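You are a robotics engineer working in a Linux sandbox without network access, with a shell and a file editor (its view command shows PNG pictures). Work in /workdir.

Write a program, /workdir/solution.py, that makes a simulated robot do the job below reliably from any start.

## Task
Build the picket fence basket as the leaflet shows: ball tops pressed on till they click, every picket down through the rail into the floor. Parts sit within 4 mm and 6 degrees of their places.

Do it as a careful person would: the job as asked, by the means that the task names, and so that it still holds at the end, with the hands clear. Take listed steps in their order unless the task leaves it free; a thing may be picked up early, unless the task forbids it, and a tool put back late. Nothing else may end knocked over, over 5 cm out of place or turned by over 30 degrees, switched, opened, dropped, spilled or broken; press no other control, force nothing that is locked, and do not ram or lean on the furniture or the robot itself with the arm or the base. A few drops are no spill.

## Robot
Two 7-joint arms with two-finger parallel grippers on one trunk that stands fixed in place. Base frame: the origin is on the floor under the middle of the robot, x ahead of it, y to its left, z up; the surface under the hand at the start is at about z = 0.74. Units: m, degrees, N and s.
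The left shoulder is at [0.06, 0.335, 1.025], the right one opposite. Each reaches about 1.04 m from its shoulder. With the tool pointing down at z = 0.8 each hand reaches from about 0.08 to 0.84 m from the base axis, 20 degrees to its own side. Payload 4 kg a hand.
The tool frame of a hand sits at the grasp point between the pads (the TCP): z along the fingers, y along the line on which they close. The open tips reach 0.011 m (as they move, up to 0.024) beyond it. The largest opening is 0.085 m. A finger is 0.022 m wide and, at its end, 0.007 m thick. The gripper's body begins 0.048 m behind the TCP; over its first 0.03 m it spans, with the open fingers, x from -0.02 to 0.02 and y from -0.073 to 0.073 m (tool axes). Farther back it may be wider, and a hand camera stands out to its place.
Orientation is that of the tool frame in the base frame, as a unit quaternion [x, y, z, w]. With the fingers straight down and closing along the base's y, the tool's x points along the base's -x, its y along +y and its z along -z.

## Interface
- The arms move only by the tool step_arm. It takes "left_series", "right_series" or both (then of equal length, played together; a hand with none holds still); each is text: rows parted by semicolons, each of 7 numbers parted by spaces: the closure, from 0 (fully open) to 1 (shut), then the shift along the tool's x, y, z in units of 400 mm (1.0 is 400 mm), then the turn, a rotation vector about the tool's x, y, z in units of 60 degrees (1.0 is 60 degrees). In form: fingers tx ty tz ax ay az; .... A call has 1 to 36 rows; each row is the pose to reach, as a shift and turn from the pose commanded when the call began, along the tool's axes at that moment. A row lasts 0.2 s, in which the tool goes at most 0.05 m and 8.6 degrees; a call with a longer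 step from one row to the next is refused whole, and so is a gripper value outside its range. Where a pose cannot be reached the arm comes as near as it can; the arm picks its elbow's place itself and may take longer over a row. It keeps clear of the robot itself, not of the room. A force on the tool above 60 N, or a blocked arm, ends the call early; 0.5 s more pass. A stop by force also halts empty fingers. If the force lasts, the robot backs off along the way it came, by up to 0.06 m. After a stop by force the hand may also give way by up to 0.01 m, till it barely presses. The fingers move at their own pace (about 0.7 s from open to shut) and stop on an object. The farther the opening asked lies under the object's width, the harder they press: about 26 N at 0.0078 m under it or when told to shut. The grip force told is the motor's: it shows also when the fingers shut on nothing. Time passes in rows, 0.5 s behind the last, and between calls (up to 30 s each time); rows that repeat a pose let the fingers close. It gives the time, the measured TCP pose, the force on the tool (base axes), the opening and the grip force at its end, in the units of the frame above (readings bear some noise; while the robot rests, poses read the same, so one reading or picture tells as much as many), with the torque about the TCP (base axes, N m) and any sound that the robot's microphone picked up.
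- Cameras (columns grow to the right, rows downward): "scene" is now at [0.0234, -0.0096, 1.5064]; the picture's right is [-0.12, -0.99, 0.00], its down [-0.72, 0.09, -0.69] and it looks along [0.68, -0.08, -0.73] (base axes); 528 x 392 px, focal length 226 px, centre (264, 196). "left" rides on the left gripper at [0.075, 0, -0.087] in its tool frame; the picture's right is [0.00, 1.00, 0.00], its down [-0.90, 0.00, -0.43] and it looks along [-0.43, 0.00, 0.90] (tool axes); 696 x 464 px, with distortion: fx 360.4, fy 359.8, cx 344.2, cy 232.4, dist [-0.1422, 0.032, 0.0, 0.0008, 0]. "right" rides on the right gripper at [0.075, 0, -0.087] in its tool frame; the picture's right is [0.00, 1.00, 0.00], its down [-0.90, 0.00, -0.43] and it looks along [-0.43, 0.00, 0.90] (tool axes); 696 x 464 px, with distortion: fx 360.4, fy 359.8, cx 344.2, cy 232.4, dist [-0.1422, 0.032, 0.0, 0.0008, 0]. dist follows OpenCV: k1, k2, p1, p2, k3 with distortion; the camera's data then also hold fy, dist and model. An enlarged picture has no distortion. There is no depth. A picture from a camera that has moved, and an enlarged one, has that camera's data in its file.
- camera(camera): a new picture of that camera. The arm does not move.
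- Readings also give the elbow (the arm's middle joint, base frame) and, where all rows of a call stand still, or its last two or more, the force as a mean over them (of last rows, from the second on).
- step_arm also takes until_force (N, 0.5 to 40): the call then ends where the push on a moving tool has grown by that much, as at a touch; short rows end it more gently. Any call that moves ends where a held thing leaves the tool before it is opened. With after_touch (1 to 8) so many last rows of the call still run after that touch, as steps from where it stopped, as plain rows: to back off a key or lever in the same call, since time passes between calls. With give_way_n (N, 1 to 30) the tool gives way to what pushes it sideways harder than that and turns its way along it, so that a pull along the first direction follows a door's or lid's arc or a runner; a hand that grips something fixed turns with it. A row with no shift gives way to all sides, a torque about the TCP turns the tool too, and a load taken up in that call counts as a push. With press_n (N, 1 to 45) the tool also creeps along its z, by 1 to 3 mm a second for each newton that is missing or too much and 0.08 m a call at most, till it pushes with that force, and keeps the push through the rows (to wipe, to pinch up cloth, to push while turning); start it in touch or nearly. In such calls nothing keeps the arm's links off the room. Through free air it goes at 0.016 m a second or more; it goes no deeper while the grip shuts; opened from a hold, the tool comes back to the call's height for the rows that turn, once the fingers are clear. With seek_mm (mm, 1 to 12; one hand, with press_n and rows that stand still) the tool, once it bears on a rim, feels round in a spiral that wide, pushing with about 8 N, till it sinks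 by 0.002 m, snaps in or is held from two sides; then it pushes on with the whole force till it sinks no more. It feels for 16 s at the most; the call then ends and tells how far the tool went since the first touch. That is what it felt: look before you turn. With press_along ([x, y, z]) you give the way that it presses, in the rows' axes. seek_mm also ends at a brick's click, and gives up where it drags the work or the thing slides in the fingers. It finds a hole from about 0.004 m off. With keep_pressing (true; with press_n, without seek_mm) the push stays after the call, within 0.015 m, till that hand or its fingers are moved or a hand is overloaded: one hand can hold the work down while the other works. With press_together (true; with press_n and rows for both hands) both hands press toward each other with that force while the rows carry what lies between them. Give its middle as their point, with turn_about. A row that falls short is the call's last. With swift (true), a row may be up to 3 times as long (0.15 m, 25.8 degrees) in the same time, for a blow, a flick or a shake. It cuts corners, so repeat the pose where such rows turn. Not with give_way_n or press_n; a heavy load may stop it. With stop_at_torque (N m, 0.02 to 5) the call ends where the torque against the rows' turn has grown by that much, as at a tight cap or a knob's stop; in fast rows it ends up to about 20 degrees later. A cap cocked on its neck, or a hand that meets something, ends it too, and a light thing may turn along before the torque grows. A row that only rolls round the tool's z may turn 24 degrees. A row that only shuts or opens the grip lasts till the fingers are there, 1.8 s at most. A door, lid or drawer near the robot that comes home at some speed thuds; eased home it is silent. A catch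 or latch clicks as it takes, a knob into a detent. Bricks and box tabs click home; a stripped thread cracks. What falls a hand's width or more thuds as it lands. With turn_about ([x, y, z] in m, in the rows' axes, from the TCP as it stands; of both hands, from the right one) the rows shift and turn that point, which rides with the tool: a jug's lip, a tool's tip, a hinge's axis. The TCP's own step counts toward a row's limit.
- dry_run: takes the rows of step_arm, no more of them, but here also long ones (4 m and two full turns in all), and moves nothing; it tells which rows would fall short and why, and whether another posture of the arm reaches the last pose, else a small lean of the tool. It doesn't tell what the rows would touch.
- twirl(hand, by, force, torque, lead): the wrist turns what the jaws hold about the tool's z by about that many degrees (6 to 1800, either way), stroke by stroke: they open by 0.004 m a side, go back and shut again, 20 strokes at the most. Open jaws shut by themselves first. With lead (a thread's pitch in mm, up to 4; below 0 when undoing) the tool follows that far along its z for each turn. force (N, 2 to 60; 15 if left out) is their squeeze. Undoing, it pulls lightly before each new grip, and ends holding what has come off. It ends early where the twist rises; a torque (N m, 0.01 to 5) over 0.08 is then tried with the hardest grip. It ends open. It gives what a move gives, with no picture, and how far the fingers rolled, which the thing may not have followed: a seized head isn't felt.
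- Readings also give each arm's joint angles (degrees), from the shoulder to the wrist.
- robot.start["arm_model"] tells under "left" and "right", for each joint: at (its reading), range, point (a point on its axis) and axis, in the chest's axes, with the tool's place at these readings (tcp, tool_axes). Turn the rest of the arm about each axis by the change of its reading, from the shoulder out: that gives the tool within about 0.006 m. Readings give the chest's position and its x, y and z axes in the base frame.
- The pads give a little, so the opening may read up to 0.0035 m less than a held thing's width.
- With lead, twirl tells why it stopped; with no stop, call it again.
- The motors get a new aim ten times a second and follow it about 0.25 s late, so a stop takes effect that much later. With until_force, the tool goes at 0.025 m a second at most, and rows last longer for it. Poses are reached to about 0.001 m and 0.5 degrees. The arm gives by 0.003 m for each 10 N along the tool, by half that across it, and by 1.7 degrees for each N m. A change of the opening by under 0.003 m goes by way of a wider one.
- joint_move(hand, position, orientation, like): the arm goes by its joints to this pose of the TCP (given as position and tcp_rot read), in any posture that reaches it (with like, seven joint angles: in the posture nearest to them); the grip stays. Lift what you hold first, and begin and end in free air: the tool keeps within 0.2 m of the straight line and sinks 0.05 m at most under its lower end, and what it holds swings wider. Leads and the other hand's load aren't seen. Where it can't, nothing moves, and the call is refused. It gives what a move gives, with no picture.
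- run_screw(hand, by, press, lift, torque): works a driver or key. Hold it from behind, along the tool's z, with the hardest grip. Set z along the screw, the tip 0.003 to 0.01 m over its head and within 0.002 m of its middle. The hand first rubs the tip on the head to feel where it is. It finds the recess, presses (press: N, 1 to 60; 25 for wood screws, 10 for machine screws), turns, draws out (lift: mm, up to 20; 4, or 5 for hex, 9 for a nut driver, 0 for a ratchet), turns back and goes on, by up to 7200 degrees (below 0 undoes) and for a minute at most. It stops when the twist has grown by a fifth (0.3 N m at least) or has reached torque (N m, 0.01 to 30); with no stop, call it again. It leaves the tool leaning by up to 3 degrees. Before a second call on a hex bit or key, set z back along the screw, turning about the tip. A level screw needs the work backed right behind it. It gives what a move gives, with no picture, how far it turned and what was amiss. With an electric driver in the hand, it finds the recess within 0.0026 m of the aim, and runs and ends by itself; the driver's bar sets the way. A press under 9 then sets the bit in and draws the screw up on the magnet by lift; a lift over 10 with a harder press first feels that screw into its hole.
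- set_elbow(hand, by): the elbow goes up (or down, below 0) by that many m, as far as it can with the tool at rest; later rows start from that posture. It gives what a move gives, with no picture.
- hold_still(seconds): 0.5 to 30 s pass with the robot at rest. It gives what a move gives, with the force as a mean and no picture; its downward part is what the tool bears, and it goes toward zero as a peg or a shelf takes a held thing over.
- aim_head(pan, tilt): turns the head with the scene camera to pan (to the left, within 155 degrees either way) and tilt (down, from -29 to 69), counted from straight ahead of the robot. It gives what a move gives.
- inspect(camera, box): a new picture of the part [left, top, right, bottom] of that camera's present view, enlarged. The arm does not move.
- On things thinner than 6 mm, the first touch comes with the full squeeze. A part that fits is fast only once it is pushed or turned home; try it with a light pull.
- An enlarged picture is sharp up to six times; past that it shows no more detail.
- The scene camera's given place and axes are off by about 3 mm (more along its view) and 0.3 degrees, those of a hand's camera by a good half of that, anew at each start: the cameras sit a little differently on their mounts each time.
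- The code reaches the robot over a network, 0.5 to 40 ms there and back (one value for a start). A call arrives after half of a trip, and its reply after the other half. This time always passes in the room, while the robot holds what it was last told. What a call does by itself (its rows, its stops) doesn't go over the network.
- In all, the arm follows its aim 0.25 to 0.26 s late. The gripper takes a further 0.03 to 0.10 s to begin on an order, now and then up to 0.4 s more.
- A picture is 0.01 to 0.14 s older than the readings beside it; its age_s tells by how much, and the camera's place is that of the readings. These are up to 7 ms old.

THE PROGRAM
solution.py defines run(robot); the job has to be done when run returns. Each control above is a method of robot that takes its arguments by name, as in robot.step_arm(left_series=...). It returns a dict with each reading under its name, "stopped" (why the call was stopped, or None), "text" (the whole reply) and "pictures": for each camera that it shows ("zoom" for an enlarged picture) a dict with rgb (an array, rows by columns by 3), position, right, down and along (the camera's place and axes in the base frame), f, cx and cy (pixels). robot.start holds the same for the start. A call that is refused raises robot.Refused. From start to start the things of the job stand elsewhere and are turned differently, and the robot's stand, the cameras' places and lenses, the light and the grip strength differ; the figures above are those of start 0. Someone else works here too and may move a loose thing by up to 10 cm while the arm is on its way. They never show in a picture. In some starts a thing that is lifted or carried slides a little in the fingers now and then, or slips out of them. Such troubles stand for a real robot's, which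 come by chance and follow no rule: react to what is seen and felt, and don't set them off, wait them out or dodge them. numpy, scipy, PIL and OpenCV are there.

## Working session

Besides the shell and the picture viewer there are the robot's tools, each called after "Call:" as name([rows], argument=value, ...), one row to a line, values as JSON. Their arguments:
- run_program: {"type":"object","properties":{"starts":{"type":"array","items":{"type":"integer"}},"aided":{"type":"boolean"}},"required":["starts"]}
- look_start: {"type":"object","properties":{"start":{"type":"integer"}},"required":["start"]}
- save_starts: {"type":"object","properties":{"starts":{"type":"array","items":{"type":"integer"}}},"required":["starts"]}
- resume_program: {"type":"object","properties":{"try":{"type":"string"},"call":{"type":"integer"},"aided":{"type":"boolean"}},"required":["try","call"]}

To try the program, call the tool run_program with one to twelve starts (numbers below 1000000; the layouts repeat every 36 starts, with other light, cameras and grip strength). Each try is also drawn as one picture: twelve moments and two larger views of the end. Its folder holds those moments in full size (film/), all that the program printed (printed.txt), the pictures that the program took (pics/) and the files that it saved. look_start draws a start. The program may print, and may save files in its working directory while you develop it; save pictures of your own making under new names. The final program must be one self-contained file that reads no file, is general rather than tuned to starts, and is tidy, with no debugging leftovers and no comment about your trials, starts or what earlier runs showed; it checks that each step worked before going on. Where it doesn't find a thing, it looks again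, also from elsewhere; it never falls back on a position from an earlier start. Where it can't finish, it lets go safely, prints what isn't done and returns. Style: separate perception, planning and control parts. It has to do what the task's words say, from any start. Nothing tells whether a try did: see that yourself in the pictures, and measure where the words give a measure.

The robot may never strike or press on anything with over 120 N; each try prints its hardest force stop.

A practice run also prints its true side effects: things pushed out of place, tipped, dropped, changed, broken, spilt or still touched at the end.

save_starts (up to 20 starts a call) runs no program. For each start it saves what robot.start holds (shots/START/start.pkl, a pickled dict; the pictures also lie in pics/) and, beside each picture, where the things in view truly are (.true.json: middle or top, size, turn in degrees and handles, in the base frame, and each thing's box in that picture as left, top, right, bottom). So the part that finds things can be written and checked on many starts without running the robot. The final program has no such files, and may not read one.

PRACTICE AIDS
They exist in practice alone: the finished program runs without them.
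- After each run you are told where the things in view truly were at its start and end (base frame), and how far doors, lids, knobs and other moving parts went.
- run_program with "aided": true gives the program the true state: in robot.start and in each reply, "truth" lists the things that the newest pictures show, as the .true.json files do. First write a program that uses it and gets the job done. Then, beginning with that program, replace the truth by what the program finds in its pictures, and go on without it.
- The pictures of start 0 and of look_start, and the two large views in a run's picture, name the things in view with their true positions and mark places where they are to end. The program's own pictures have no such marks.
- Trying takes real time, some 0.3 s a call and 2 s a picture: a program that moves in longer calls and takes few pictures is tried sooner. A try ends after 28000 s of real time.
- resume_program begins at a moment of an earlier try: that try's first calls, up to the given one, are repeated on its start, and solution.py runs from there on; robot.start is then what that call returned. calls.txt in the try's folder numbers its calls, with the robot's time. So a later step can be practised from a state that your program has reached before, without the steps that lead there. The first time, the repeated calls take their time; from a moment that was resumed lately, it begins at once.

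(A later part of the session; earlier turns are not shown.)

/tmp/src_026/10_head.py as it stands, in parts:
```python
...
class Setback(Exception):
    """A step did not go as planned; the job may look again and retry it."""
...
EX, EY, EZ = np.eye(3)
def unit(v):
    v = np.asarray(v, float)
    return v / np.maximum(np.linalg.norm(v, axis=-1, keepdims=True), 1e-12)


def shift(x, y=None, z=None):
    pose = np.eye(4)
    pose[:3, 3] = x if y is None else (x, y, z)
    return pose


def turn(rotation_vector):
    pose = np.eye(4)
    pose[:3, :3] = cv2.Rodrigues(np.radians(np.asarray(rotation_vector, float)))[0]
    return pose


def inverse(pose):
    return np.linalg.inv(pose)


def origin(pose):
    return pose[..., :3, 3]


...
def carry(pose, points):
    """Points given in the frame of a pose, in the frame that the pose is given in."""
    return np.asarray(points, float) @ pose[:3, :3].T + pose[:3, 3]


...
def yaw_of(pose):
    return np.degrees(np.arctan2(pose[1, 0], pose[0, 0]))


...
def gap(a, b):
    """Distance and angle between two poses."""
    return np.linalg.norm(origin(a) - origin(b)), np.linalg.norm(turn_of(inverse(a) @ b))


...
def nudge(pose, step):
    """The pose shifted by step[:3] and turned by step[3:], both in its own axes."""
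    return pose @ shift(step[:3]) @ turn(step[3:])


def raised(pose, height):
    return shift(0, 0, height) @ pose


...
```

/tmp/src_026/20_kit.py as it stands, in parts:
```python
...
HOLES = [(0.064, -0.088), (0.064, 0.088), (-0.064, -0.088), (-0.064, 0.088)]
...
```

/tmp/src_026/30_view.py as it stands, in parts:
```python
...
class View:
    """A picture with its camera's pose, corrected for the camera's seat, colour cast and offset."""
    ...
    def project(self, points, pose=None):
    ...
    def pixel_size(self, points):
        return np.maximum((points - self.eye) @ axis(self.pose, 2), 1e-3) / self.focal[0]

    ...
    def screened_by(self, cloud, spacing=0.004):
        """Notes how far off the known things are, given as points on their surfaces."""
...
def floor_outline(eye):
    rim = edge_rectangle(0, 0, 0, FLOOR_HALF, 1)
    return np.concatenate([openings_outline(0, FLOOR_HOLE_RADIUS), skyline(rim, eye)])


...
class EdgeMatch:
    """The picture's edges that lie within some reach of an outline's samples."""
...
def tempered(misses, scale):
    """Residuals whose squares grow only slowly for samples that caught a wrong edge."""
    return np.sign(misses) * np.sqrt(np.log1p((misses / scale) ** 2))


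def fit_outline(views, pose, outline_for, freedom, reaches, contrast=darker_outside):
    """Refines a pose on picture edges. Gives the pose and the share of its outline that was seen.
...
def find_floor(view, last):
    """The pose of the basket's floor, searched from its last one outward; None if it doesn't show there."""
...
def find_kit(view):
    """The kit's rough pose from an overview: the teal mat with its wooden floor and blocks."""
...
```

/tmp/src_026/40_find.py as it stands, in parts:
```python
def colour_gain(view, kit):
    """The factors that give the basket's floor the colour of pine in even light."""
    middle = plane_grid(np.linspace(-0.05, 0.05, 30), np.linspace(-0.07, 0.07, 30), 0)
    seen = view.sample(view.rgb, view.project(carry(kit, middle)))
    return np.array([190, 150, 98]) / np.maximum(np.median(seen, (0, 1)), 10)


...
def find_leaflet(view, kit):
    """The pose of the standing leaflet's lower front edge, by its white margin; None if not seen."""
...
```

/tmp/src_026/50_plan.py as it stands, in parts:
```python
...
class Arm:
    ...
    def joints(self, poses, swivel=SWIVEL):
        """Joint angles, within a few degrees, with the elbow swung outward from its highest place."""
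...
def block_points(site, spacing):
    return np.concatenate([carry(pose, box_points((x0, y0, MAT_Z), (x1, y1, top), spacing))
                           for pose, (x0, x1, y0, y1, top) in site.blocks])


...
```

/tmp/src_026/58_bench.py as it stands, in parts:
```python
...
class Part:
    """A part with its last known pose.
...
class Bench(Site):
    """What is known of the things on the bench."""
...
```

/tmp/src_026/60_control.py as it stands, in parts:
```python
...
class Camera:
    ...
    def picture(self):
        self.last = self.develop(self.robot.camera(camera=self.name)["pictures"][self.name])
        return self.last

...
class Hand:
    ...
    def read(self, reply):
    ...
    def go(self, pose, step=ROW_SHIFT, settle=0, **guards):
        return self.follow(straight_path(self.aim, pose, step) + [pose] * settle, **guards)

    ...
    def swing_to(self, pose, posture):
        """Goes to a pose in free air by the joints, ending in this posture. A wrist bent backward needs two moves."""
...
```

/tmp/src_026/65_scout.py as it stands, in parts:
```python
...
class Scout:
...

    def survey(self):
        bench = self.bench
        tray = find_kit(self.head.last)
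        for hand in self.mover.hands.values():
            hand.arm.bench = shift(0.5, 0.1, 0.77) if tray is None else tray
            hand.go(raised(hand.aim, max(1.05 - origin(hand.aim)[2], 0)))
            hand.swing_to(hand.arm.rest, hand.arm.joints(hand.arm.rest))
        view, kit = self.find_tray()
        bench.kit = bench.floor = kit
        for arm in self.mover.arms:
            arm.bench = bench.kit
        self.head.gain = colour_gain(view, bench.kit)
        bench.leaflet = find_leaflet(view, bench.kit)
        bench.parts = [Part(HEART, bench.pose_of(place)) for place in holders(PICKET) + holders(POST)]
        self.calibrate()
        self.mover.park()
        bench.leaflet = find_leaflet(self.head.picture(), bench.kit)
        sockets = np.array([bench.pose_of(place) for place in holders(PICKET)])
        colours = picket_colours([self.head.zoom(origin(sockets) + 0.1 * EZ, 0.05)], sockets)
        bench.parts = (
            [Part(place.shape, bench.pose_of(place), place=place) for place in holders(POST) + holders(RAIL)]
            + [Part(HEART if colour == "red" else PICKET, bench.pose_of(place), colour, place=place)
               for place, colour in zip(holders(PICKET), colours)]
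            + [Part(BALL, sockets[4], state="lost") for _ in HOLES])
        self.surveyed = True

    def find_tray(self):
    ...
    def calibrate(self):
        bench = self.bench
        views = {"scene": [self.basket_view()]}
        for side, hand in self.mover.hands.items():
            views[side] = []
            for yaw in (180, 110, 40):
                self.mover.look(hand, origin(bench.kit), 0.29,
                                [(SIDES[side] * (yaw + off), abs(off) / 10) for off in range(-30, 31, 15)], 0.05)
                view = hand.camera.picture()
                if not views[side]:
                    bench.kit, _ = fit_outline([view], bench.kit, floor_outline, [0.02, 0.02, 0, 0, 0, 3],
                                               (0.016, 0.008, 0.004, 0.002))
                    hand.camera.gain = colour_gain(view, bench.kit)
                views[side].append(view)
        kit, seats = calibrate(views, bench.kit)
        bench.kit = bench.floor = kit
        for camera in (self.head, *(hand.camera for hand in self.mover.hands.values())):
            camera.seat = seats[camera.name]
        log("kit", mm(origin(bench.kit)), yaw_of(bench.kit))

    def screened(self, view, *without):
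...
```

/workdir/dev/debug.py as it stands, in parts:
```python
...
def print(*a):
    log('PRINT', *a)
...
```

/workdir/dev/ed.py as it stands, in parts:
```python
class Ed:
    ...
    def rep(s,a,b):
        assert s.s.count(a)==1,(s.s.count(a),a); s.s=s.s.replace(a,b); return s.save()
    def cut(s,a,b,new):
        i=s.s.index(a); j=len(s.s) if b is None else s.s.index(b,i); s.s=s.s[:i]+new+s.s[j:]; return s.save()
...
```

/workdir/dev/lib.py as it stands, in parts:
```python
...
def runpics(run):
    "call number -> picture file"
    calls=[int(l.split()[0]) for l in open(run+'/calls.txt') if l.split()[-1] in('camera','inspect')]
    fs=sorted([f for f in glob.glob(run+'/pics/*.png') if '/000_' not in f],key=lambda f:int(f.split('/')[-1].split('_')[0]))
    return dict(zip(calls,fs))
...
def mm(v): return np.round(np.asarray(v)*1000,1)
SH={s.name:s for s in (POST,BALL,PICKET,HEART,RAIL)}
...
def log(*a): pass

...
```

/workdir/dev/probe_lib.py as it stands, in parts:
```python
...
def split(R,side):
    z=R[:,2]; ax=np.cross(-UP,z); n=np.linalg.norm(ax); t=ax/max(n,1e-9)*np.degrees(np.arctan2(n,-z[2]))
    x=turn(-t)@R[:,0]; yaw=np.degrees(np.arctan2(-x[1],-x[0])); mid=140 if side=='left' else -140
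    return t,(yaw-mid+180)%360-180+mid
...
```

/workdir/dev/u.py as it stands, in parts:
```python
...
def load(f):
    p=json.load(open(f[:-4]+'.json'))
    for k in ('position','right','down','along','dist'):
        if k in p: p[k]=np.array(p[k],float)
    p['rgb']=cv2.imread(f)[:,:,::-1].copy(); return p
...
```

```bash
cd /workdir && cat > /tmp/j.py <<'E'
exec(open('/workdir/dev/lib.py').read())
for run in sorted(glob.glob('/workdir/runs/02[15678]_start*')):
    s=int(run.split('start')[1]); R=runpics(run); ks=sorted(R)
    pic=load(R[ks[1]])
    import re
    kit=None
    v0=View(load(R[ks[0]])); k0=find_kit(v0); v=View(pic,gain=colour_gain(v0,k0))
    kit=shift(np.round((origin(k0)[0])/.05)*.05,np.round((origin(k0)[1]-.03)/.05)*.05+.03,.772)
    a,sa=fit_outline([v],kit,floor_outline,[0.02,0.02,0.005,0.3,0.3,3],(0.008,0.004,0.002,0.001))
    b,sb=fit_outline([v],k0,floor_outline,[0.02,0.02,0.005,0.3,0.3,3],(0.008,0.004,0.002,0.001))
    c,sc=fit_outline([v],k0,floor_outline,[0.01,0.01,0,0,0,3],(0.008,0.004,0.002,0.001))
    print(run[14:],'%.2f %.2f %.2f'%(sa,sb,sc),mm(origin(c)-origin(kit))[:2],'BAD' if gap(a,b)[0]>.002 else '')
E
python /tmp/j.py | awk '{printf "%s%s", $0, (NR%2?" | ":"\n")}'
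```

```text
021_start54 0.96 0.96 0.77 [0.3 1.9]  | 021_start55 0.95 0.95 0.56 [-2.3 -0. ] 
021_start56 0.97 0.97 0.70 [-2.3  1.8]  | 021_start57 0.94 0.94 0.58 [3.3 3.2] 
021_start58 0.96 0.96 0.57 [-5.4 -4.1]  | 021_start59 0.96 0.96 0.59 [-6.5 -0.4] 
021_start60 0.96 0.96 0.95 [-6.7 -2.9]  | 021_start61 0.95 0.95 0.95 [-0.6 -4.4] 
021_start62 0.98 0.98 0.97 [-1.2 -0.4]  | 021_start63 0.94 0.94 0.73 [-1.3  1.6] 
021_start64 0.94 0.94 0.87 [2.6 1.9]  | 021_start65 0.95 0.95 0.61 [-2.4  6.5] 
025_start62 0.98 0.98 0.97 [-1.2 -0.4]  | 025_start63 0.94 0.94 0.73 [-1.3  1.7] 
025_start66 0.96 0.96 0.58 [-10.3   0.8]  | 025_start67 0.97 0.97 0.60 [-3.2  3.1] 
025_start68 0.95 0.95 0.95 [-3.8  3.2]  | 025_start69 0.96 0.96 0.61 [-1.3 -2.1] 
025_start70 0.95 0.95 0.96 [2.4 1. ]  | 025_start71 0.96 0.96 0.89 [-2.7  4.3] 
025_start72 0.92 0.92 0.96 [-0.1  2. ]  | 025_start73 0.95 0.95 0.93 [3.2 6.3] 
025_start74 0.94 0.94 0.56 [-5.9  1. ]  | 025_start75 0.94 0.94 0.78 [-0.8  0.3] 
026_start76 0.95 0.95 0.62 [-9.3 -4.9]  | 026_start77 0.93 0.93 0.76 [-4.5  4.4] 
026_start78 0.92 0.92 0.91 [-5.4  2.9]  | 026_start79 0.94 0.94 0.91 [ 4.1 -8.4] 
026_start80 0.96 0.96 0.80 [-6.1  2.3]  | 026_start81 0.94 0.94 0.88 [-4.  -5.4] 
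026_start82 0.95 0.95 0.59 [-4.8 -1.3]  | 026_start83 0.96 0.96 0.60 [-5.8  1. ] 
026_start84 0.97 0.97 0.97 [-4.5  0.5]  | 026_start85 0.94 0.94 0.67 [-1.5 -2.3] 
026_start86 0.95 0.95 0.96 [-3.7 -0.5]  | 026_start87 0.97 0.97 0.68 [-0.   4.1] 
027_start88 0.95 0.95 0.61 [-1.9  3.5]  | 027_start89 0.95 0.95 0.54 [-4.8 -4.9] 
027_start90 0.95 0.95 0.78 [-0.1 -1.1]  | 027_start91 0.97 0.97 0.63 [0.7 4.7] 
027_start92 0.96 0.96 0.66 [-9.3  0.2]  | 027_start93 0.95 0.95 0.95 [-0.4 -8.1] 
027_start94 0.95 0.95 0.56 [-9.1  0.3]  | 027_start95 0.95 0.95 0.59 [-0.4  1.1] 
027_start96 0.95 0.95 0.90 [1.3 1.5]  | 027_start97 0.91 0.91 0.80 [-1.9  0.6] 
027_start98 0.95 0.95 0.84 [0.3 3.3]  | 027_start99 0.96 0.96 0.66 [-3.1 -0.5] 
028_start100 0.92 0.92 0.62 [-2.2  1.7]  | 028_start101 0.92 0.92 0.81 [2.4 1.2] 
028_start102 0.97 0.97 0.96 [6.7 1.2]  | 028_start103 0.95 0.95 0.78 [-0.   9.5] 
028_start104 0.95 0.95 0.69 [10.  -2.8]  | 028_start105 0.96 0.96 0.96 [-0.2 -1.8] 
028_start106 0.96 0.96 0.96 [2.2 1.7]  | 028_start107 0.96 0.96 0.95 [4.6 1.2] 
028_start108 0.94 0.94 0.77 [-1.5 -4.7]  | 028_start109 0.95 0.95 0.95 [0.4 3.4] 
028_start110 0.44 0.95 0.88 [13.  -3.8] BAD | 028_start111 0.94 0.94 0.82 [-6.6  4.6] 
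```

```bash
cd /workdir && cat > /tmp/j.py <<'E'
exec(open('/workdir/dev/lib.py').read())
import re
def bench_of(d):
    b=Bench(); b.kit,b.floor,b.leaflet=d['kit'],d['floor'],d['leaflet']; b.parts=[Part(SH[n],p,c) for n,p,c,s in d['parts']]; return b
def scan(v,true,fr):
    good,bad=[],[0]
    for x,y,yaw in itertools.product(range(-2,3),range(-2,3),(0,1)):
        f,s=fit_outline([v],true@shift(.009*x,.009*y,0)@turn(6*yaw*EZ),floor_outline,fr,(0.008,0.004,0.002,0.001))
        (good if np.abs(v.project(carry(f,[(x,y,0) for x,y in HOLES]))-v.project(carry(true,[(x,y,0) for x,y in HOLES]))).max()*v.pixel_size(origin(true))<.002 else bad).append(s)
    return '%.2f/%.2f(%d)'%(max(good,default=0),max(bad),len(good))
for run in sorted(glob.glob('/workdir/runs/02[456]_start*'))[int(sys.argv[1])::2]:
    R=runpics(run); L=open(run+'/log.txt').read().split('\n'); P=sorted(glob.glob(run+'/*.pkl'))
    if not P: continue
    def st(n):
        f=min(P,key=lambda f:abs(int(f.split('/')[-1][:3])-n-3)); d=pickle.load(open(f,'rb'))[0]
        return (d if isinstance(d,dict) else d[0][2]),abs(int(f.split('/')[-1][:3])-n)
    out=[]
    for i,l in enumerate(L):
        if l.startswith('TRAY'):
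            n=int(re.search(r'#(\d+)',L[i-1])[1]); d,dn=st(n)
            nf=sum(bool(p[3]) for p in d['parts'])
            if dn>16 or nf<5 or len(out)>1: continue
            b=bench_of(d); v=View(load(R[n]),*d['cams']['scene']).screened_by(np.concatenate([p.points for p in b.parts]+[block_points(b,.004)]))
            out.append('n%d:'%nf+scan(v,b.floor,[.01,.01,0,0,0,3]))
    d,_=st(0); hs=[k for k in sorted(R) if 'left' in R[k] or 'right' in R[k]][:6]; o2=[]
    for k in hs:
        v=View(load(R[k]),*d['cams']['left' if 'left' in R[k] else 'right'])
        o2.append('%.2f'%fit_outline([v],d['kit'],floor_outline,[0.02,0.02,0.005,0.3,0.3,3],(0.008,0.004,0.002,0.001))[1])
    print(run[14:],' '.join(o2),'|',scan(v,d['kit'],[0.02,0.02,0.005,0.3,0.3,3]),'|',' '.join(out),flush=True)
E
(python /tmp/j.py 0 > /tmp/o0 2>&1 & python /tmp/j.py 1 > /tmp/o1 2>&1; wait); cat /tmp/o0 /tmp/o1
```

```text
024_start12 0.89 0.96 0.97 0.95 0.97 0.95 | 0.95/0.45(14) | n5:0.96/0.72(14) n5:0.97/0.72(14)
024_start2 0.88 0.94 0.97 0.89 0.94 0.93 | 0.93/0.45(16) | n5:0.88/0.65(11) n5:0.86/0.63(11)
024_start31 0.92 0.96 0.98 0.89 0.94 0.95 | 0.95/0.45(14) | n5:0.96/0.74(13) n5:0.95/0.74(14)
025_start62 0.90 0.97 0.99 0.92 0.95 0.96 | 0.96/0.45(16) | n9:0.97/0.77(13)
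025_start66 0.95 0.96 0.98 0.94 0.98 0.96 | 0.96/0.48(13) | n8:0.96/0.70(12) n14:0.95/0.77(12)
025_start68 0.94 0.95 0.97 0.93 0.96 0.96 | 0.96/0.49(12) | n14:0.91/0.45(13) n14:0.91/0.41(13)
025_start70 0.95 0.98 0.98 0.92 0.96 0.95 | 0.95/0.45(15) | 
025_start72 0.95 0.97 0.96 0.95 0.98 0.98 | 0.98/0.47(15) | 
025_start74 0.94 0.96 0.97 0.91 0.95 0.93 | 0.93/0.44(17) | 
026_start76 0.94 0.97 0.98 0.94 0.96 0.97 | 0.97/0.45(14) | 
026_start78 0.94 0.98 0.98 0.95 0.95 0.95 | 0.95/0.44(16) | 
026_start80 0.85 0.92 0.97 0.93 0.97 0.95 | 0.95/0.45(15) | 
026_start84 0.89 0.94 0.98 0.89 0.97 0.96 | 0.96/0.44(13) | n15:0.95/0.39(17) n17:0.95/0.37(16)
026_start86 0.94 0.97 0.98 0.91 0.97 0.94 | 0.94/0.45(18) | 
024_start19 0.94 0.98 0.98 0.93 0.96 0.95 | 0.95/0.44(17) | n5:0.93/0.70(10) n5:0.92/0.72(10)
024_start25 0.88 0.97 0.99 0.95 0.97 0.95 | 0.95/0.45(16) | n5:0.85/0.60(13) n5:0.86/0.67(13)
024_start7 0.93 0.97 0.97 0.93 0.94 0.95 | 0.95/0.44(17) | n5:0.91/0.79(13) n5:0.90/0.78(13)
025_start63 0.94 0.97 0.97 0.94 0.94 0.93 | 0.93/0.45(14) | n9:0.97/0.78(14)
025_start67 0.89 0.93 0.94 0.90 0.96 0.95 | 0.96/0.44(18) | 
025_start69 0.91 0.98 0.99 0.89 0.97 0.96 | 0.96/0.45(17) | 
025_start71 0.96 0.95 0.99 0.93 0.96 0.96 | 0.96/0.44(18) | 
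025_start73 0.90 0.93 0.97 0.91 0.93 0.95 | 0.95/0.43(13) | 
025_start75 0.91 0.97 0.99 0.92 0.96 0.95 | 0.95/0.45(16) | 
026_start77 0.91 0.96 0.97 0.91 0.97 1.00 | 1.00/0.44(15) | n16:0.97/0.70(14)
026_start79 0.92 0.95 0.98 0.90 0.93 0.94 | 0.94/0.44(16) | 
026_start83 0.88 0.97 0.99 0.96 0.97 0.95 | 0.95/0.45(17) | 
026_start87 0.96 1.00 1.00 0.95 0.98 0.95 | 0.96/0.44(17) | 
```

```bash
cd /workdir/dev && cat ed.py && cat > /tmp/e.py <<'E'
from ed import Ed
e=Ed('30_view')
e.cut('def calibrate(views_by_camera, kit):','def find_kit(view):','''def find_floor(view, last, freedom=(0.01, 0.01, 0, 0, 0, 3)):
    """The pose of the basket's floor, searched from its last one outward; None if it doesn't show there."""
    best, best_share = None, 0.55
    for x, y, yaw in sorted(itertools.product(range(-3, 4), repeat=3), key=np.linalg.norm):
        floor, share = fit_outline([view], last @ shift(0.009 * x, 0.009 * y, 0) @ turn(6 * yaw * EZ), floor_outline,
                                   freedom, (0.008, 0.004, 0.002, 0.001))
        if share > best_share:
            best, best_share = fit_outline([view], floor, floor_outline, freedom, (0.004, 0.002, 0.001))
        if best_share > 0.82:
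            break
    return best


def calibrate(views_by_camera, kit):
    """Fits the kit's pose and each camera's seat to views of the floor from several sides."""
    names = list(views_by_camera)
    kit_freedom = np.array([0.02, 0.02, 0.0001, 0, 0, 3])
    seat_freedom = np.array([0.0015] * 3 + [0.15] * 3) / 4

    def unpack(state):
        seats = {name: state[6 * i + 6:6 * i + 12] * seat_freedom * (2 if name == "scene" else 1)
                 for i, name in enumerate(names)}
        return nudge(kit, state[:6] * kit_freedom), seats

    matches = []
    for name in names:
        for view in views_by_camera[name]:
            seen = find_floor(view, kit, UNCALIBRATED)
            if seen is not None:
                outline = floor_outline(carry(inverse(seen), view.eye))
                matches.append((name, EdgeMatch(view, seen, outline, 0.0008, darker_outside)))
    if {name for name, _ in matches} != set(names):
        raise Setback("the basket's floor doesn't show clearly in every camera")

    def misses(state):
        pose, seats = unpack(state)
        return [match.misses(pose, nudge(match.view.told, seats[name])) for name, match in matches]

    def residuals(state, scale):
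        return np.concatenate([tempered(miss, scale) for miss in misses(state)] + [state * 0.0003 / scale])

    state = np.zeros(6 + 6 * len(names))
    for scale in (0.02, 0.004, 0.0003):
        state = least_squares(residuals, state, args=(scale,), method="lm").x
    log("CALIBRATED", mm([np.median(np.abs(miss)) for miss in misses(state)]))
    if max(np.median(np.abs(miss)) for miss in misses(state)) > 0.001:
        raise Setback("the cameras disagree on where the basket's floor is")
    return unpack(state)


''')
e.rep('''class View:
    """A picture''','''# How far off a thing on the table may seem before a camera is calibrated: along and about x, y and z.
UNCALIBRATED = (0.02, 0.02, 0.005, 0.3, 0.3, 3)


class View:
    """A picture''')
e=Ed('65_scout')
e.rep('''                view = hand.camera.picture()
                if not views[side]:
                    bench.kit, _ = fit_outline([view], bench.kit, floor_outline, [0.02, 0.02, 0, 0, 0, 3],
                                               (0.016, 0.008, 0.004, 0.002))
                    hand.camera.gain = colour_gain(view, bench.kit)
                views[side].append(view)
''','''                views[side].append(hand.camera.picture())
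''')
e.rep('''            camera.seat = seats[camera.name]
''','''            camera.seat = seats[camera.name]
            camera.gain = camera.gain * colour_gain(views[camera.name][0], kit)
''')
e.rep('''        self.head.gain = colour_gain(view, bench.kit)
''','''        self.head.gain = self.head.gain * colour_gain(view, bench.kit)
''')
E
PYTHONPATH=. python /tmp/e.py; cd ..; sed -n '/^def colour_gain/,$p' src/30_view.py; cat src/40_find.py
```

```text
class Ed:
    def __init__(s,f): s.f='/workdir/src/'+f.replace('.py','')+'.py'; s.s=open(s.f).read()
    def rep(s,a,b):
        assert s.s.count(a)==1,(s.s.count(a),a); s.s=s.s.replace(a,b); return s.save()
    def cut(s,a,b,new):
        i=s.s.index(a); j=len(s.s) if b is None else s.s.index(b,i); s.s=s.s[:i]+new+s.s[j:]; return s.save()
    def save(s): open(s.f,'w').write(s.s); return s
def colour_gain(view, kit):
    """The factors that give the basket's floor the colour of pine in even light."""
    middle = plane_grid(np.linspace(-0.05, 0.05, 30), np.linspace(-0.07, 0.07, 30), 0)
    seen = view.sample(view.rgb, view.project(carry(kit, middle)))
    return np.array([190, 150, 98]) / np.maximum(np.median(seen, (0, 1)), 10)


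def bluer_inside(slopes):
    return -slopes[..., 2]


def leaflet_outline(_eye=None):
    ridge = carry(turn(LEAFLET_LEAN * EY), LEAFLET_HEIGHT * EZ)
    side = LEAFLET_HALF * EY
    return np.concatenate([edge_line(a, b, outward, 0.03) for a, b, outward in (
        (-side, side, -unit(ridge)), (ridge - side, ridge + side, unit(ridge)),
        (side, ridge + side, EY), (-side, ridge - side, -EY))])


def find_leaflet(view, kit):
    """The pose of the standing leaflet's lower front edge, by its white margin; None if not seen."""
    outline = leaflet_outline()[::2]
    feet = carry(kit, plane_grid(np.arange(0.1, 0.42, 0.008), np.arange(-0.4, 0.45, 0.008), TABLE_Z))
    feet, blue, best = feet.reshape(-1, 1, 3), cv2.GaussianBlur(view.log[..., 2], (0, 0), 0.7), (0.12, None)
    for yaw in range(-36, 37, 3):
        points, _, outward = np.moveaxis(carry_outline(turn((yaw + yaw_of(kit)) * EZ), outline), 1, 0)
        inner, outer = (view.sample(blue, view.project(feet + points + step * outward)) for step in (-0.009, 0.009))
        scores = np.clip(inner - outer, -0.3, 0.3).mean(1)
        if scores.max() > best[0]:
            best = scores.max(), shift(feet[np.argmax(scores), 0]) @ turn((yaw + yaw_of(kit)) * EZ)
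    if best[1] is None:
        return None
    return fit_outline([view], best[1], leaflet_outline, [0.02, 0.02, 0, 0, 0, 5], (0.015, 0.008), bluer_inside)[0]


PALE_RIM = 0.0008  # the outermost rim of a ball top mirrors its surroundings and isn't gold


def goldness(log_colours):
    return log_colours[..., 1] - log_colours[..., 2] - 0.7 * np.abs(redness(log_colours) - 0.15)


def gold_patches(view):
    gold = goldness(cv2.GaussianBlur(view.log, (0, 0), 1)) > 0.5
    contours, _ = cv2.findContours(gold.astype(np.uint8), cv2.RETR_EXTERNAL, cv2.CHAIN_APPROX_NONE)
    return [contour[:, 0] for contour in contours if len(contour) > 8]


def ball_places(view, pixel, relief):
    """Where along a pixel's ray a ball top could rest: on the mat or the floor, or high up on the frame."""
    on_mat, on_floor, on_frame = (view.on_level(pixel, origin(relief.kit)[2] + level)
                                  for level in (MAT_Z + BALL_RADIUS, BALL_RADIUS, BALL_SEAT))
    over_floor = np.all(np.abs(carry(inverse(relief.floor), [on_floor, on_frame])[:, :2]) < FLOOR_HALF, 1)
    supported = over_floor[1] and relief.height_at(on_frame) > on_frame[2] - 0.025
    return [on_floor if over_floor[0] else on_mat] + [on_frame] * int(supported)


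def spot_balls(view, relief, known):
    """Rough places of ball tops other than the known ones, each with the share of a ball that shows."""
    page = None if relief.leaflet is None else cv2.convexHull(
        view.project(carry(relief.leaflet, leaflet_outline()[:, 0])).astype(np.float32))
    for patch in gold_patches(view):
        way = view.rays(patch.mean(0))
        printed = page is not None and cv2.pointPolygonTest(page, patch.mean(0), True) > 3
        if any(np.linalg.norm(np.cross(way, other - view.eye)) < BALL_RADIUS for other in known):
            continue
        across = unit(np.cross(way, axis(view.pose, 0)))
        for place in ball_places(view, patch.mean(0), relief)[printed:]:
            rim = view.rays(patch) @ np.column_stack([across, np.cross(way, across)])
            rim = (rim * np.linalg.norm(place - view.eye) / BALL_RADIUS).astype(np.float32)
            share, radius = cv2.contourArea(rim) / np.pi, cv2.minEnclosingCircle(rim)[1]
            nearby = np.all(np.abs(carry(inverse(relief.kit), place)[:2]) < (0.36, 0.62))
            if nearby and 0.2 < share < 1.8 and 0.7 < radius < 1.6 and share > 0.35 * radius ** 2:
                yield place, share


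def ball_misses(pose, eyes, rays):
    """How far rays pass outside a ball top, which is a convex collar under a convex head."""
    way = origin(pose) - eyes
    offsets = rays * np.sum(way * rays, 1, keepdims=True) - way
    first, angles = unit(offsets)[:, None], np.radians(np.arange(-90, 91, 6))[:, None]
    normals = np.cos(angles) * first + np.sin(angles) * np.cross(rays[:, None], first)
    rise, reached = (normals @ axis(pose, 2))[..., None], np.sum(normals * offsets[:, None], -1)
    extents = [rise * heights + np.sqrt(1.000001 - rise ** 2) * radii
               for heights, radii in map(np.transpose, BALL.pieces)]
    return np.minimum(*(np.max(reached - extent.max(-1), 1) for extent in extents))


def ball_rim(views, near):
    """Eyes and rays along the open rim of the gold patch that lies nearest to a place in each view."""
    rims = []
    for view in views:
        pixel, radius = view.project(near), BALL_RADIUS / view.pixel_size(near)
        patches = [patch for patch in gold_patches(view) if cv2.contourArea(patch) > radius ** 2]
        for patch in sorted(patches, key=lambda patch: np.linalg.norm(patch.mean(0) - pixel))[:1]:
            pixels = patch[np.linspace(0, len(patch) - 1, 90).astype(int)]
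            rays = view.rays(pixels[view.shows(near, pixels)])
            if len(rays) > 30:
                rims.append(np.stack([np.broadcast_to(view.eye, rays.shape), rays]))
    return rims


def measure_ball(views, near, height_known=False):
    """The pose of a ball top that rests near a place; None if none shows there."""
    rims = ball_rim(views, near)
    if not rims:
        return None
    eyes, rays = np.concatenate(rims, 1)
    middle = rims[0][1].mean(0)
    centre = eyes[0] + middle * (near[2] - eyes[0, 2]) / middle[2]
    fits, freedom = [], np.array([0.02, 0.02, 0 if height_known else 0.02])
    attitudes = [(tilt, heading) for tilt in BALL_RESTS for heading in (range(0, 360, 90) if tilt % 180 else [0])]
    for tilt, heading in attitudes:
        def pose_of(state):
            return tipped(centre + state[:3] * freedom, heading + state[3] * 90, tilt)

        def misses(state):
            return ball_misses(pose_of(state), eyes, rays) + PALE_RIM * (1 + state[4] / 12)

        state = np.zeros(5)
        for scale in (0.003, 0.0007):
            state = least_squares(lambda trial: np.r_[tempered(misses(trial), scale), trial], state, method="lm",
                                  ftol=1e-4).x
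        off = np.abs(misses(state))
        fits.append((np.minimum(off, 0.003).mean() + (0.0002 if tilt else 0), np.mean(off < 0.0008), pose_of(state)))
    _, share, pose = min(fits, key=lambda fit: fit[0])
    log("ballfit", len(rays), "share %.2f" % share, {round(tilt_of(fit[2])): round(float(fit[0]) * 1000, 2) for fit in sorted(fits, key=lambda fit: -fit[0])})
    return pose if share > 0.5 else None


def picket_colours(views, pickets):
    """Names the colours of the ten pickets by their rank in redness."""
    face = np.array([(0, y, z) for y in (-0.005, 0, 0.005) for z in np.linspace(0.105, 0.125, 5)])
    reds = [np.median([redness(view.colours(carry(pose, face))) for view in views]) for pose in pickets]
    names = sorted((colour for colour, *_ in PICKET_PLACES), key=["white", "pink", "red"].index)
    return [names[rank] for rank in np.argsort(np.argsort(reds))]
```

```bash
cd /workdir/dev && cat > /tmp/e.py <<'E'
from ed import Ed
e=Ed('30_view')
e.rep('''    if {name for name, _ in matches} != set(names):
        raise Setback("the basket's floor doesn't show clearly in every camera")
''','')
e.rep('''    if max(np.median(np.abs(miss)) for miss in misses(state)) > 0.001:
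        raise Setback("the cameras disagree on where the basket's floor is")
''','''    agreeing = [name for (name, _), miss in zip(matches, misses(state)) if np.median(np.abs(miss)) < 0.001]
    if any(agreeing.count(name) < len(views) / 2 for name, views in views_by_camera.items()):
        raise Setback("the cameras don't agree on where the basket's floor is")
''')
e=Ed('65_scout')
e.rep('''        self.head.gain = self.head.gain * colour_gain(view, bench.kit)
''','')
E
PYTHONPATH=. python /tmp/e.py; cd ..; cat > dev/t_cal.py <<'E'
exec(open('/workdir/dev/lib.py').read())
OUT=[]
def log(*a): OUT.append(a[1])
rng=np.random.default_rng(int(sys.argv[1]))
for run in sorted(glob.glob('/workdir/runs/02[569]_start*'))[int(sys.argv[1])::2]:
    R=runpics(run); P=sorted(glob.glob(run+'/*.pkl')); ks=sorted(R)
    if not P: continue
    d=pickle.load(open(P[0],'rb'))[0]; d=d if isinstance(d,dict) else d[0][2]
    line=run[14:]
    for pert in (0,1):
        off={n:d['cams'][n][2].copy() for n in d['cams']}
        if pert: off['scene']=off['scene']+unit(rng.normal(size=3))*.016
        v0=View(load(R[ks[0]]),offset=off['scene']); k0=find_kit(v0)
        V={'scene':[View(load(R[ks[1]]),offset=off['scene'])],'left':[],'right':[]}
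        for k in ks[2:8]:
            n='left' if 'left' in R[k] else 'right'; V[n].append(View(load(R[k]),offset=off[n]))
        t=time.time()
        try: kit,seats=calibrate(V,k0)
        except Setback as e: line+=' FAIL %s'%OUT[-1]; continue
        f=find_floor(View(load(R[ks[1]]),seats['scene'],1,off['scene']),kit)
        line+=' | %.1fs dkit %s worst %.1f head %.1f'%(time.time()-t,mm(origin(kit)-origin(d['kit'])),OUT[-1].max(),gap(f,kit)[0]*1000)
        if not pert: line+=' g %.2f'%max(np.abs(colour_gain(V[n][0],kit)/d['cams'][n][1]-1).max() for n in V)
    print(line,flush=True)
E
(python dev/t_cal.py 0 > /tmp/o0 2>&1 & python dev/t_cal.py 1 > /tmp/o1 2>&1; wait); cat /tmp/o0 /tmp/o1; grep -n "\.bench\b" src/50_plan.py; sed -n '/^class Arm/,/def links/p' src/50_plan.py
```

```text
025_start62 | 0.7s dkit [ 0. -0.  0.] worst 0.3 head 0.0 g 0.10 | 18.8s dkit [ 0.  -0.  -0.1] worst 0.3 head 0.0
025_start66 | 1.0s dkit [ 0. -0.  0.] worst 0.3 head 0.0 g 0.06 | 26.0s dkit [-0.  0. -0.] worst 0.3 head 1.3
025_start68 | 0.9s dkit [ 0.  0. -0.] worst 0.2 head 0.0 g 0.12 | 1.5s dkit [-0.  -0.   0.1] worst 0.2 head 0.0
025_start70 | 0.8s dkit [ 0. -0.  0.] worst 0.2 head 0.0 g 0.09 | 1.1s dkit [ 0.   0.  -0.1] worst 0.2 head 0.0
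025_start72 | 0.8s dkit [ 0.  0. -0.] worst 0.1 head 0.0 g 0.05 | 3.0s dkit [ 0. -0.  0.] worst 0.1 head 0.0
025_start74 | 0.8s dkit [-0.  0.  0.] worst 0.2 head 0.0 g 0.04 | 17.7s dkit [0. 0. 0.] worst 0.2 head 0.0
026_start76 | 1.6s dkit [ 0.  0. -0.] worst 0.2 head 0.0 g 0.07 | 11.7s dkit [-0. -0.  0.] worst 0.2 head 0.0
026_start78 | 0.7s dkit [ 0.  0. -0.] worst 0.2 head 0.0 g 0.01 | 12.7s dkit [-0.  0.  0.] worst 0.2 head 0.1
026_start80 | 0.7s dkit [-0. -0.  0.] worst 0.2 head 0.0 g 0.14 | 1.7s dkit [-0.  -0.   0.1] worst 0.2 head 0.1
026_start84 | 0.8s dkit [-0.  0. -0.] worst 0.3 head 0.0 g 0.14 | 0.8s dkit [ 0.  -0.  -0.1] worst 0.3 head 0.0
026_start86 | 0.7s dkit [-0.  0. -0.] worst 0.2 head 0.0 g 0.05 | 0.9s dkit [ 0.  0. -0.] worst 0.2 head 0.0
029_start103 | 0.8s dkit [-0.  0. -0.] worst 0.2 head 0.0 g 0.14 | 4.0s dkit [-0.   0.  -0.1] worst 0.2 head 0.0
025_start63 | 0.9s dkit [-0. -0.  0.] worst 0.7 head 0.0 g 0.06 | 5.3s dkit [-0. -0. -0.] worst 0.7 head 0.0
025_start67 | 0.7s dkit [ 0. -0.  0.] worst 0.3 head 0.0 g 0.04 | 1.0s dkit [ 0.  -0.  -0.1] worst 0.3 head 0.0
025_start69 | 0.7s dkit [ 0. -0. -0.] worst 0.2 head 0.0 g 0.21 | 1.6s dkit [ 0.  -0.  -0.1] worst 0.2 head 0.0
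025_start71 | 0.7s dkit [-0. -0.  0.] worst 0.1 head 0.0 g 0.17 | 5.3s dkit [-0.  -0.  -0.1] worst 0.1 head 0.0
025_start73 | 0.8s dkit [-0.  0.  0.] worst 0.3 head 0.0 g 0.12 | 8.5s dkit [0. 0. 0.] worst 0.3 head 0.0
025_start75 | 0.7s dkit [-0. -0.  0.] worst 0.2 head 0.0 g 0.03 | 0.9s dkit [-0.  -0.   0.1] worst 0.2 head 0.0
026_start77 | 0.7s dkit [ 0. -0. -0.] worst 0.2 head 0.0 g 0.09 | 1.1s dkit [ 0. -0. -0.] worst 0.2 head 0.0
026_start79 | 0.9s dkit [-0. -0.  0.] worst 0.3 head 0.0 g 0.06 | 9.3s dkit [-0.  -0.  -0.1] worst 0.3 head 0.0
026_start83 | 0.8s dkit [ 0. -0. -0.] worst 0.2 head 0.0 g 0.04 | 1.0s dkit [ 0.  0. -0.] worst 0.2 head 0.0
026_start87 | 0.8s dkit [ 0. -0.  0.] worst 0.1 head 0.0 g 0.03 | 1.0s dkit [ 0.  -0.  -0.1] worst 0.2 head 0.0
029_start110 | 1.1s dkit [ 0.  -0.  -0.1] worst 0.3 head 0.0 g 0.03 | 0.8s dkit [-0.  0. -0.] worst 0.3 head 0.0
24:        self.side, self.sign, self.bench = side, SIDES[side], np.eye(4)
37:        y = np.clip(origin(self.bench)[1] + self.sign * (BENCH_HALF - 0.17), -0.46, 0.46)
42:        return self.sign * carry(inverse(self.bench), point)[1] > -0.15
56:        across = carry(inverse(self.bench), [points[3], points[5], origin(tool)])[:, 1]
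109:        outward = self.sign * carry(inverse(self.bench), origin(poses) - self.hand * axis(poses, 2))[..., 1]
class Arm:
    """An arm's reach and postures. bench: the tray's pose when first seen, in the bench's middle."""

    SWIVEL = 12

    def __init__(self, side, model, chest):
        self.side, self.sign, self.bench = side, SIDES[side], np.eye(4)
        self.points, self.axes = carry(chest, model["point"]), np.array(model["axis"])
        self.readings, self.limits = np.array(model["at"]), np.array(model["range"])
        self.tool = chest @ shift(model["tcp"])
        self.tool[:3, :3] = np.transpose(model["tool_axes"])
        self.shoulder = self.points[1]
        chain = [*self.points[1::2], origin(self.tool)]
        self.upper, self.fore, self.hand = np.linalg.norm(np.diff(chain, axis=0), axis=1)
        self.straight_tool, _, straight_axes = self.links(np.zeros(7))
        self.senses = np.sign(straight_axes.sum(1))

    @property
    def rest(self):
        y = np.clip(origin(self.bench)[1] + self.sign * (BENCH_HALF - 0.17), -0.46, 0.46)
        return shift(0.46, y, 1.08) @ tool_axes(140 * self.sign)

    def serves(self, point):
        """Whether the hand may work here while the other one rests."""
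        return self.sign * carry(inverse(self.bench), point)[1] > -0.15

    def links(self, joints):
```

```bash
cd /workdir; sed -n 44,125p src/50_plan.py; cat > /tmp/j.py <<'E'
exec(open('/workdir/dev/lib.py').read())
n=0
for run in sorted(glob.glob('/workdir/runs/02[15678]_start*')):
    R=runpics(run); ks=sorted(R); k0=find_kit(View(load(R[ks[0]]))); k=find_kit(View(load(run+'/pics/000_scene.png'))); n+=1
    if k is None or gap(k,k0)[0]>.012: print(run[14:], None if k is None else (mm(origin(k)-origin(k0)),yaw_of(k)))
print(n)
E
python /tmp/j.py
```

```text
    def links(self, joints):
        """The tool's pose and each joint's place and axis."""
        pose, points, axes = np.eye(4), [], []
        for point, joint_axis, angle in zip(self.points, self.axes, joints - self.readings):
            points.append(carry(pose, point))
            axes.append(pose[:3, :3] @ joint_axis)
            pose = pose @ shift(point) @ turn(joint_axis * angle) @ shift(-point)
        return pose @ self.tool, np.array(points), np.array(axes)

    def is_clear(self, joints):
        """Whether a posture is off the joints' ends, the head and whatever stands beside the bench."""
        tool, points, _ = self.links(joints)
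        across = carry(inverse(self.bench), [points[3], points[5], origin(tool)])[:, 1]
        return (np.all((joints > self.limits[:, 0] + 2) & (joints < self.limits[:, 1] - 2))
                and np.all(np.abs(across) < BENCH_HALF - 0.105) and np.hypot(*points[3, :2]) > 0.2
                and abs(joints[0]) < 105)

    def tracked(self, joints, path):
        """The postures along a path when the joints move as little as they can."""
        for goal in path:
            for share in (1 / 3, 1 / 2, 1):
                tool, points, axes = self.links(joints)
                jacobian = np.vstack([np.cross(axes, origin(tool) - points).T, axes.T])
                miss = np.r_[origin(goal) - origin(tool), np.radians(turn_of(goal @ inverse(tool)))]
                step = jacobian.T @ np.linalg.solve(jacobian @ jacobian.T + 1e-6 * np.eye(6), miss)
                joints = joints + share * np.degrees(step)
            yield joints

    def can_follow(self, joints, path):
        return all(self.is_clear(after) and after[3] > 10 and np.abs(after - before).max() < 35
                   for before, after in itertools.pairwise(itertools.chain([joints], self.tracked(joints, path))))

    def postures_for(self, start, path):
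        """Postures at start from which the path can be followed."""
        postures = (self.joints(start, swivel) for swivel in (12, 0, 25, -12, 40, -25, 55, -40))
        return (posture for posture in postures if self.can_follow(posture, path))

    def joints(self, poses, swivel=SWIVEL):
        """Joint angles, within a few degrees, with the elbow swung outward from its highest place."""
        line = origin(poses) - self.hand * axis(poses, 2) - self.shoulder
        length, along = np.linalg.norm(line, axis=-1, keepdims=True), unit(line)
        left = unit(np.cross(EZ, along))
        aside = np.cos(np.radians(swivel)) * np.cross(along, left) + np.sin(np.radians(swivel)) * self.sign * left
        cosine = np.clip((self.upper ** 2 + length ** 2 - self.fore ** 2) / (2 * self.upper * length),
                         -0.99999, 0.99999)
        upper = cosine * along + np.sqrt(1 - cosine ** 2) * aside
        fore = unit(line - self.upper * upper)
        hinge = unit(np.cross(upper, fore))

        def link_frame(link):
            return np.stack([np.cross(hinge, link), hinge, link], -1)

        def ball_joint(m, way):
            return [np.arctan2(way * m[..., 1, 2], way * m[..., 0, 2]), way * np.arccos(np.clip(m[..., 2, 2], -1, 1)),
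                    np.arctan2(way * m[..., 2, 1], -way * m[..., 2, 0])]

        shoulder = link_frame(upper)
        wrist = np.swapaxes(link_frame(fore), -1, -2) @ poses[..., :3, :3] @ self.straight_tool[:3, :3].T
        angles = [*ball_joint(shoulder, np.where(shoulder[..., 2, 0] < 0, 1, -1)),
                  np.arccos(np.clip(np.sum(upper * fore, -1), -1, 1)), *ball_joint(wrist, 1)]
        return np.degrees(np.stack(angles, -1)) * self.senses

    def strain(self, poses):
        """0 for an easy pose, more near the joints' ends or a straight joint, infinite out of reach."""
        joints = self.joints(poses)
        outward = self.sign * carry(inverse(self.bench), origin(poses) - self.hand * axis(poses, 2))[..., 1]
        bend, wrist, roll = (np.abs(joints[..., i]) for i in (3, 5, 6))
        room = np.stack([bend, self.limits[3, 1] - bend, wrist, self.limits[5, 1] - wrist,
                         self.limits[6, 1] - roll, BENCH_HALF - outward, outward + BENCH_HALF], -1)
        least, easy = np.array([[16, 4, 12, 6, 25, 0.13, 0.38], [40, 14, 25, 20, 75, 0.2, 0.5]])
        strain = 3 * np.sum(np.maximum((easy - room) / (easy - least), 0) ** 2, -1)
        return np.where(np.all(room >= least, -1), strain, np.inf)


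def spread(start, end, spacing):
    distance = np.linalg.norm(np.subtract(end, start))
    return np.linspace(start, end, int(np.ceil(distance / spacing)) + 1)


def swept(points, way):
    return (spread(0 * EZ, way, 0.006)[:, None] + points).reshape(-1, 3)

60
```

```bash
cd /workdir/dev && cat > /tmp/e.py <<'E'
from ed import Ed
e=Ed('65_scout')
e.cut('    def survey(self):','        view, kit = self.find_tray()','''    def glance(self):
        """The tray's rough pose. If it doesn't show at once, the hands go aside and the head looks round."""
        tray = find_kit(self.head.last)
        for hand in self.mover.hands.values():
            hand.go(raised(hand.aim, max(1.05 - origin(hand.aim)[2], 0)))
            if tray is None:
                hand.go(shift((hand.arm.shoulder - origin(hand.aim)) * EY) @ hand.aim)
        return self.find_tray()[1] if tray is None else tray

    def survey(self):
        bench, tray = self.bench, self.glance()
        for hand in self.mover.hands.values():
            hand.arm.bench = tray
            hand.swing_to(hand.arm.rest, hand.arm.joints(hand.arm.rest))
''')
e.rep('''        bench.leaflet = find_leaflet(view, bench.kit)
''','''        self.head.gain *= colour_gain(view, bench.kit)
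        bench.leaflet = find_leaflet(view, bench.kit)
''')
e.rep('''        for camera in (self.head, *(hand.camera for hand in self.mover.hands.values())):
            camera.seat = seats[camera.name]
            camera.gain = camera.gain * colour_gain(views[camera.name][0], kit)
''','''        self.head.seat = seats["scene"]
        for side, hand in self.mover.hands.items():
            hand.camera.seat = seats[side]
            hand.camera.gain *= colour_gain(views[side][0], kit)
''')
E
PYTHONPATH=. python /tmp/e.py; cd ..; sed -n 8,66p src/65_scout.py; dev/build.sh dev/debug.py dev/collect.py; grep -n "def slide_in_fingers" -B3 -A32 src/45_search.py; grep -n SLIDE_ALLOWANCE src/*
```

```text
    def __init__(self, robot, bench, mover):
        self.robot, self.bench, self.mover = robot, bench, mover
        self.head, self.surveyed = Camera(robot, "scene"), False

    def glance(self):
        """The tray's rough pose. If it doesn't show at once, the hands go aside and the head looks round."""
        tray = find_kit(self.head.last)
        for hand in self.mover.hands.values():
            hand.go(raised(hand.aim, max(1.05 - origin(hand.aim)[2], 0)))
            if tray is None:
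                hand.go(shift((hand.arm.shoulder - origin(hand.aim)) * EY) @ hand.aim)
        return self.find_tray()[1] if tray is None else tray

    def survey(self):
        bench, tray = self.bench, self.glance()
        for hand in self.mover.hands.values():
            hand.arm.bench = tray
            hand.swing_to(hand.arm.rest, hand.arm.joints(hand.arm.rest))
        view, kit = self.find_tray()
        bench.kit = bench.floor = kit
        for arm in self.mover.arms:
            arm.bench = bench.kit
        self.head.gain *= colour_gain(view, bench.kit)
        bench.leaflet = find_leaflet(view, bench.kit)
        bench.parts = [Part(HEART, bench.pose_of(place)) for place in holders(PICKET) + holders(POST)]
        self.calibrate()
        self.mover.park()
        bench.leaflet = find_leaflet(self.head.picture(), bench.kit)
        sockets = np.array([bench.pose_of(place) for place in holders(PICKET)])
        colours = picket_colours([self.head.zoom(origin(sockets) + 0.1 * EZ, 0.05)], sockets)
        bench.parts = (
            [Part(place.shape, bench.pose_of(place), place=place) for place in holders(POST) + holders(RAIL)]
            + [Part(HEART if colour == "red" else PICKET, bench.pose_of(place), colour, place=place)
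               for place, colour in zip(holders(PICKET), colours)]
            + [Part(BALL, sockets[4], state="lost") for _ in HOLES])
        self.surveyed = True

    def find_tray(self):
        for pan, tilt in ((0, 55), (20, 50), (-20, 50), (0, 40), (0, 66)):
            self.robot.aim_head(pan=pan, tilt=tilt)
            view = self.head.picture()
            kit = find_kit(view)
            if kit is not None:
                return view, kit
        raise Setback("the kit's tray is nowhere to be seen")

    def calibrate(self):
        bench = self.bench
        views = {"scene": [self.basket_view()]}
        for side, hand in self.mover.hands.items():
            views[side] = []
            for yaw in (180, 110, 40):
                self.mover.look(hand, origin(bench.kit), 0.29,
                                [(SIDES[side] * (yaw + off), abs(off) / 10) for off in range(-30, 31, 15)], 0.05)
                views[side].append(hand.camera.picture())
        kit, seats = calibrate(views, bench.kit)
        bench.kit = bench.floor = kit
        self.head.seat = seats["scene"]
        for side, hand in self.mover.hands.items():
2889 solution.py
217-    return centred @ shift(-shape.middle), share
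218-
219-
220:def slide_in_fingers(view, shape, pose):
221-    """How far a held picket has sunk under this pose. Its top shows as the end of the shade between the pads.
222-
223-    Gives 0 if the camera looks too nearly along the picket to tell.
224-    """
225-    slides = np.arange(-0.004, 0.029, 0.0005)
226-    corners = carry(pose, [(0, sign * shape.half_width(shape.top), shape.top) for sign in (-1, 1)])
227-    top = min(corners, key=lambda corner: np.linalg.norm(corner - view.eye))
228-    light = ndimage.gaussian_filter1d(view.colours(top - slides[:, None] * EZ)[:, 0], 1)
229-    slide = slides[np.argmin(light + 3 * np.gradient(light))]
230-    return slide if slide * np.hypot(*unit(top - view.eye)[:2]) > 0.003 else 0.0
231-
232-
233-def measure_held(clues, shape, tool, hold):
234-    """The pose of a stick that may have slid and swung between the pads, and the share of its outline that fits."""
235-    pivot = shift(0, 0, FINGERTIP - 0.008)
236-    swings = np.array([tool @ pivot @ turn(angle * EY) @ shift(aside * EX) @ inverse(pivot) @ hold
237-                       for angle in range(-60, 61, 2) for aside in np.arange(-0.009, 0.01, 0.003)])
238-    poses = (swings[:, None] @ [shift(-slide * EZ) for slide in np.arange(-0.015, 0.04, 0.003)]).reshape(-1, 4, 4)
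239-    return fit_outline([clues.view], poses[np.argmax(clues.votes(shape, poses, 0.003))], partial(silhouette, shape),
240-                       [0, 0.003, 0.006, 3, 0, 0], (0.004, 0.003, 0.002, 0.001), any_change)
241-
242-
243-def painted_share(views, shape, pose, colour):
244-    """The share of a part's visible middle line that has its paint."""
245-    points = carry(pose, cutout(shape)[1])
246-    seen = np.concatenate([has_paint(view.colours(points), colour)[view.shows(points, view.project(points))]
247-                           for view in views])
248-    return seen.sum() / max(len(seen), 4)
249-
250-
251-def shows_part(view, shape, pose, colour):
252-    """Whether a view bears out that a part is at about this pose."""
src/55_grasp.py:2:SLIDE_ALLOWANCE = 0.010
src/55_grasp.py:98:    return np.concatenate([hand_points(opening), carry(hold, part), carry(hold, part - SLIDE_ALLOWANCE * EZ)])
src/70_job.py:48:        if slide > SLIDE_ALLOWANCE:
```

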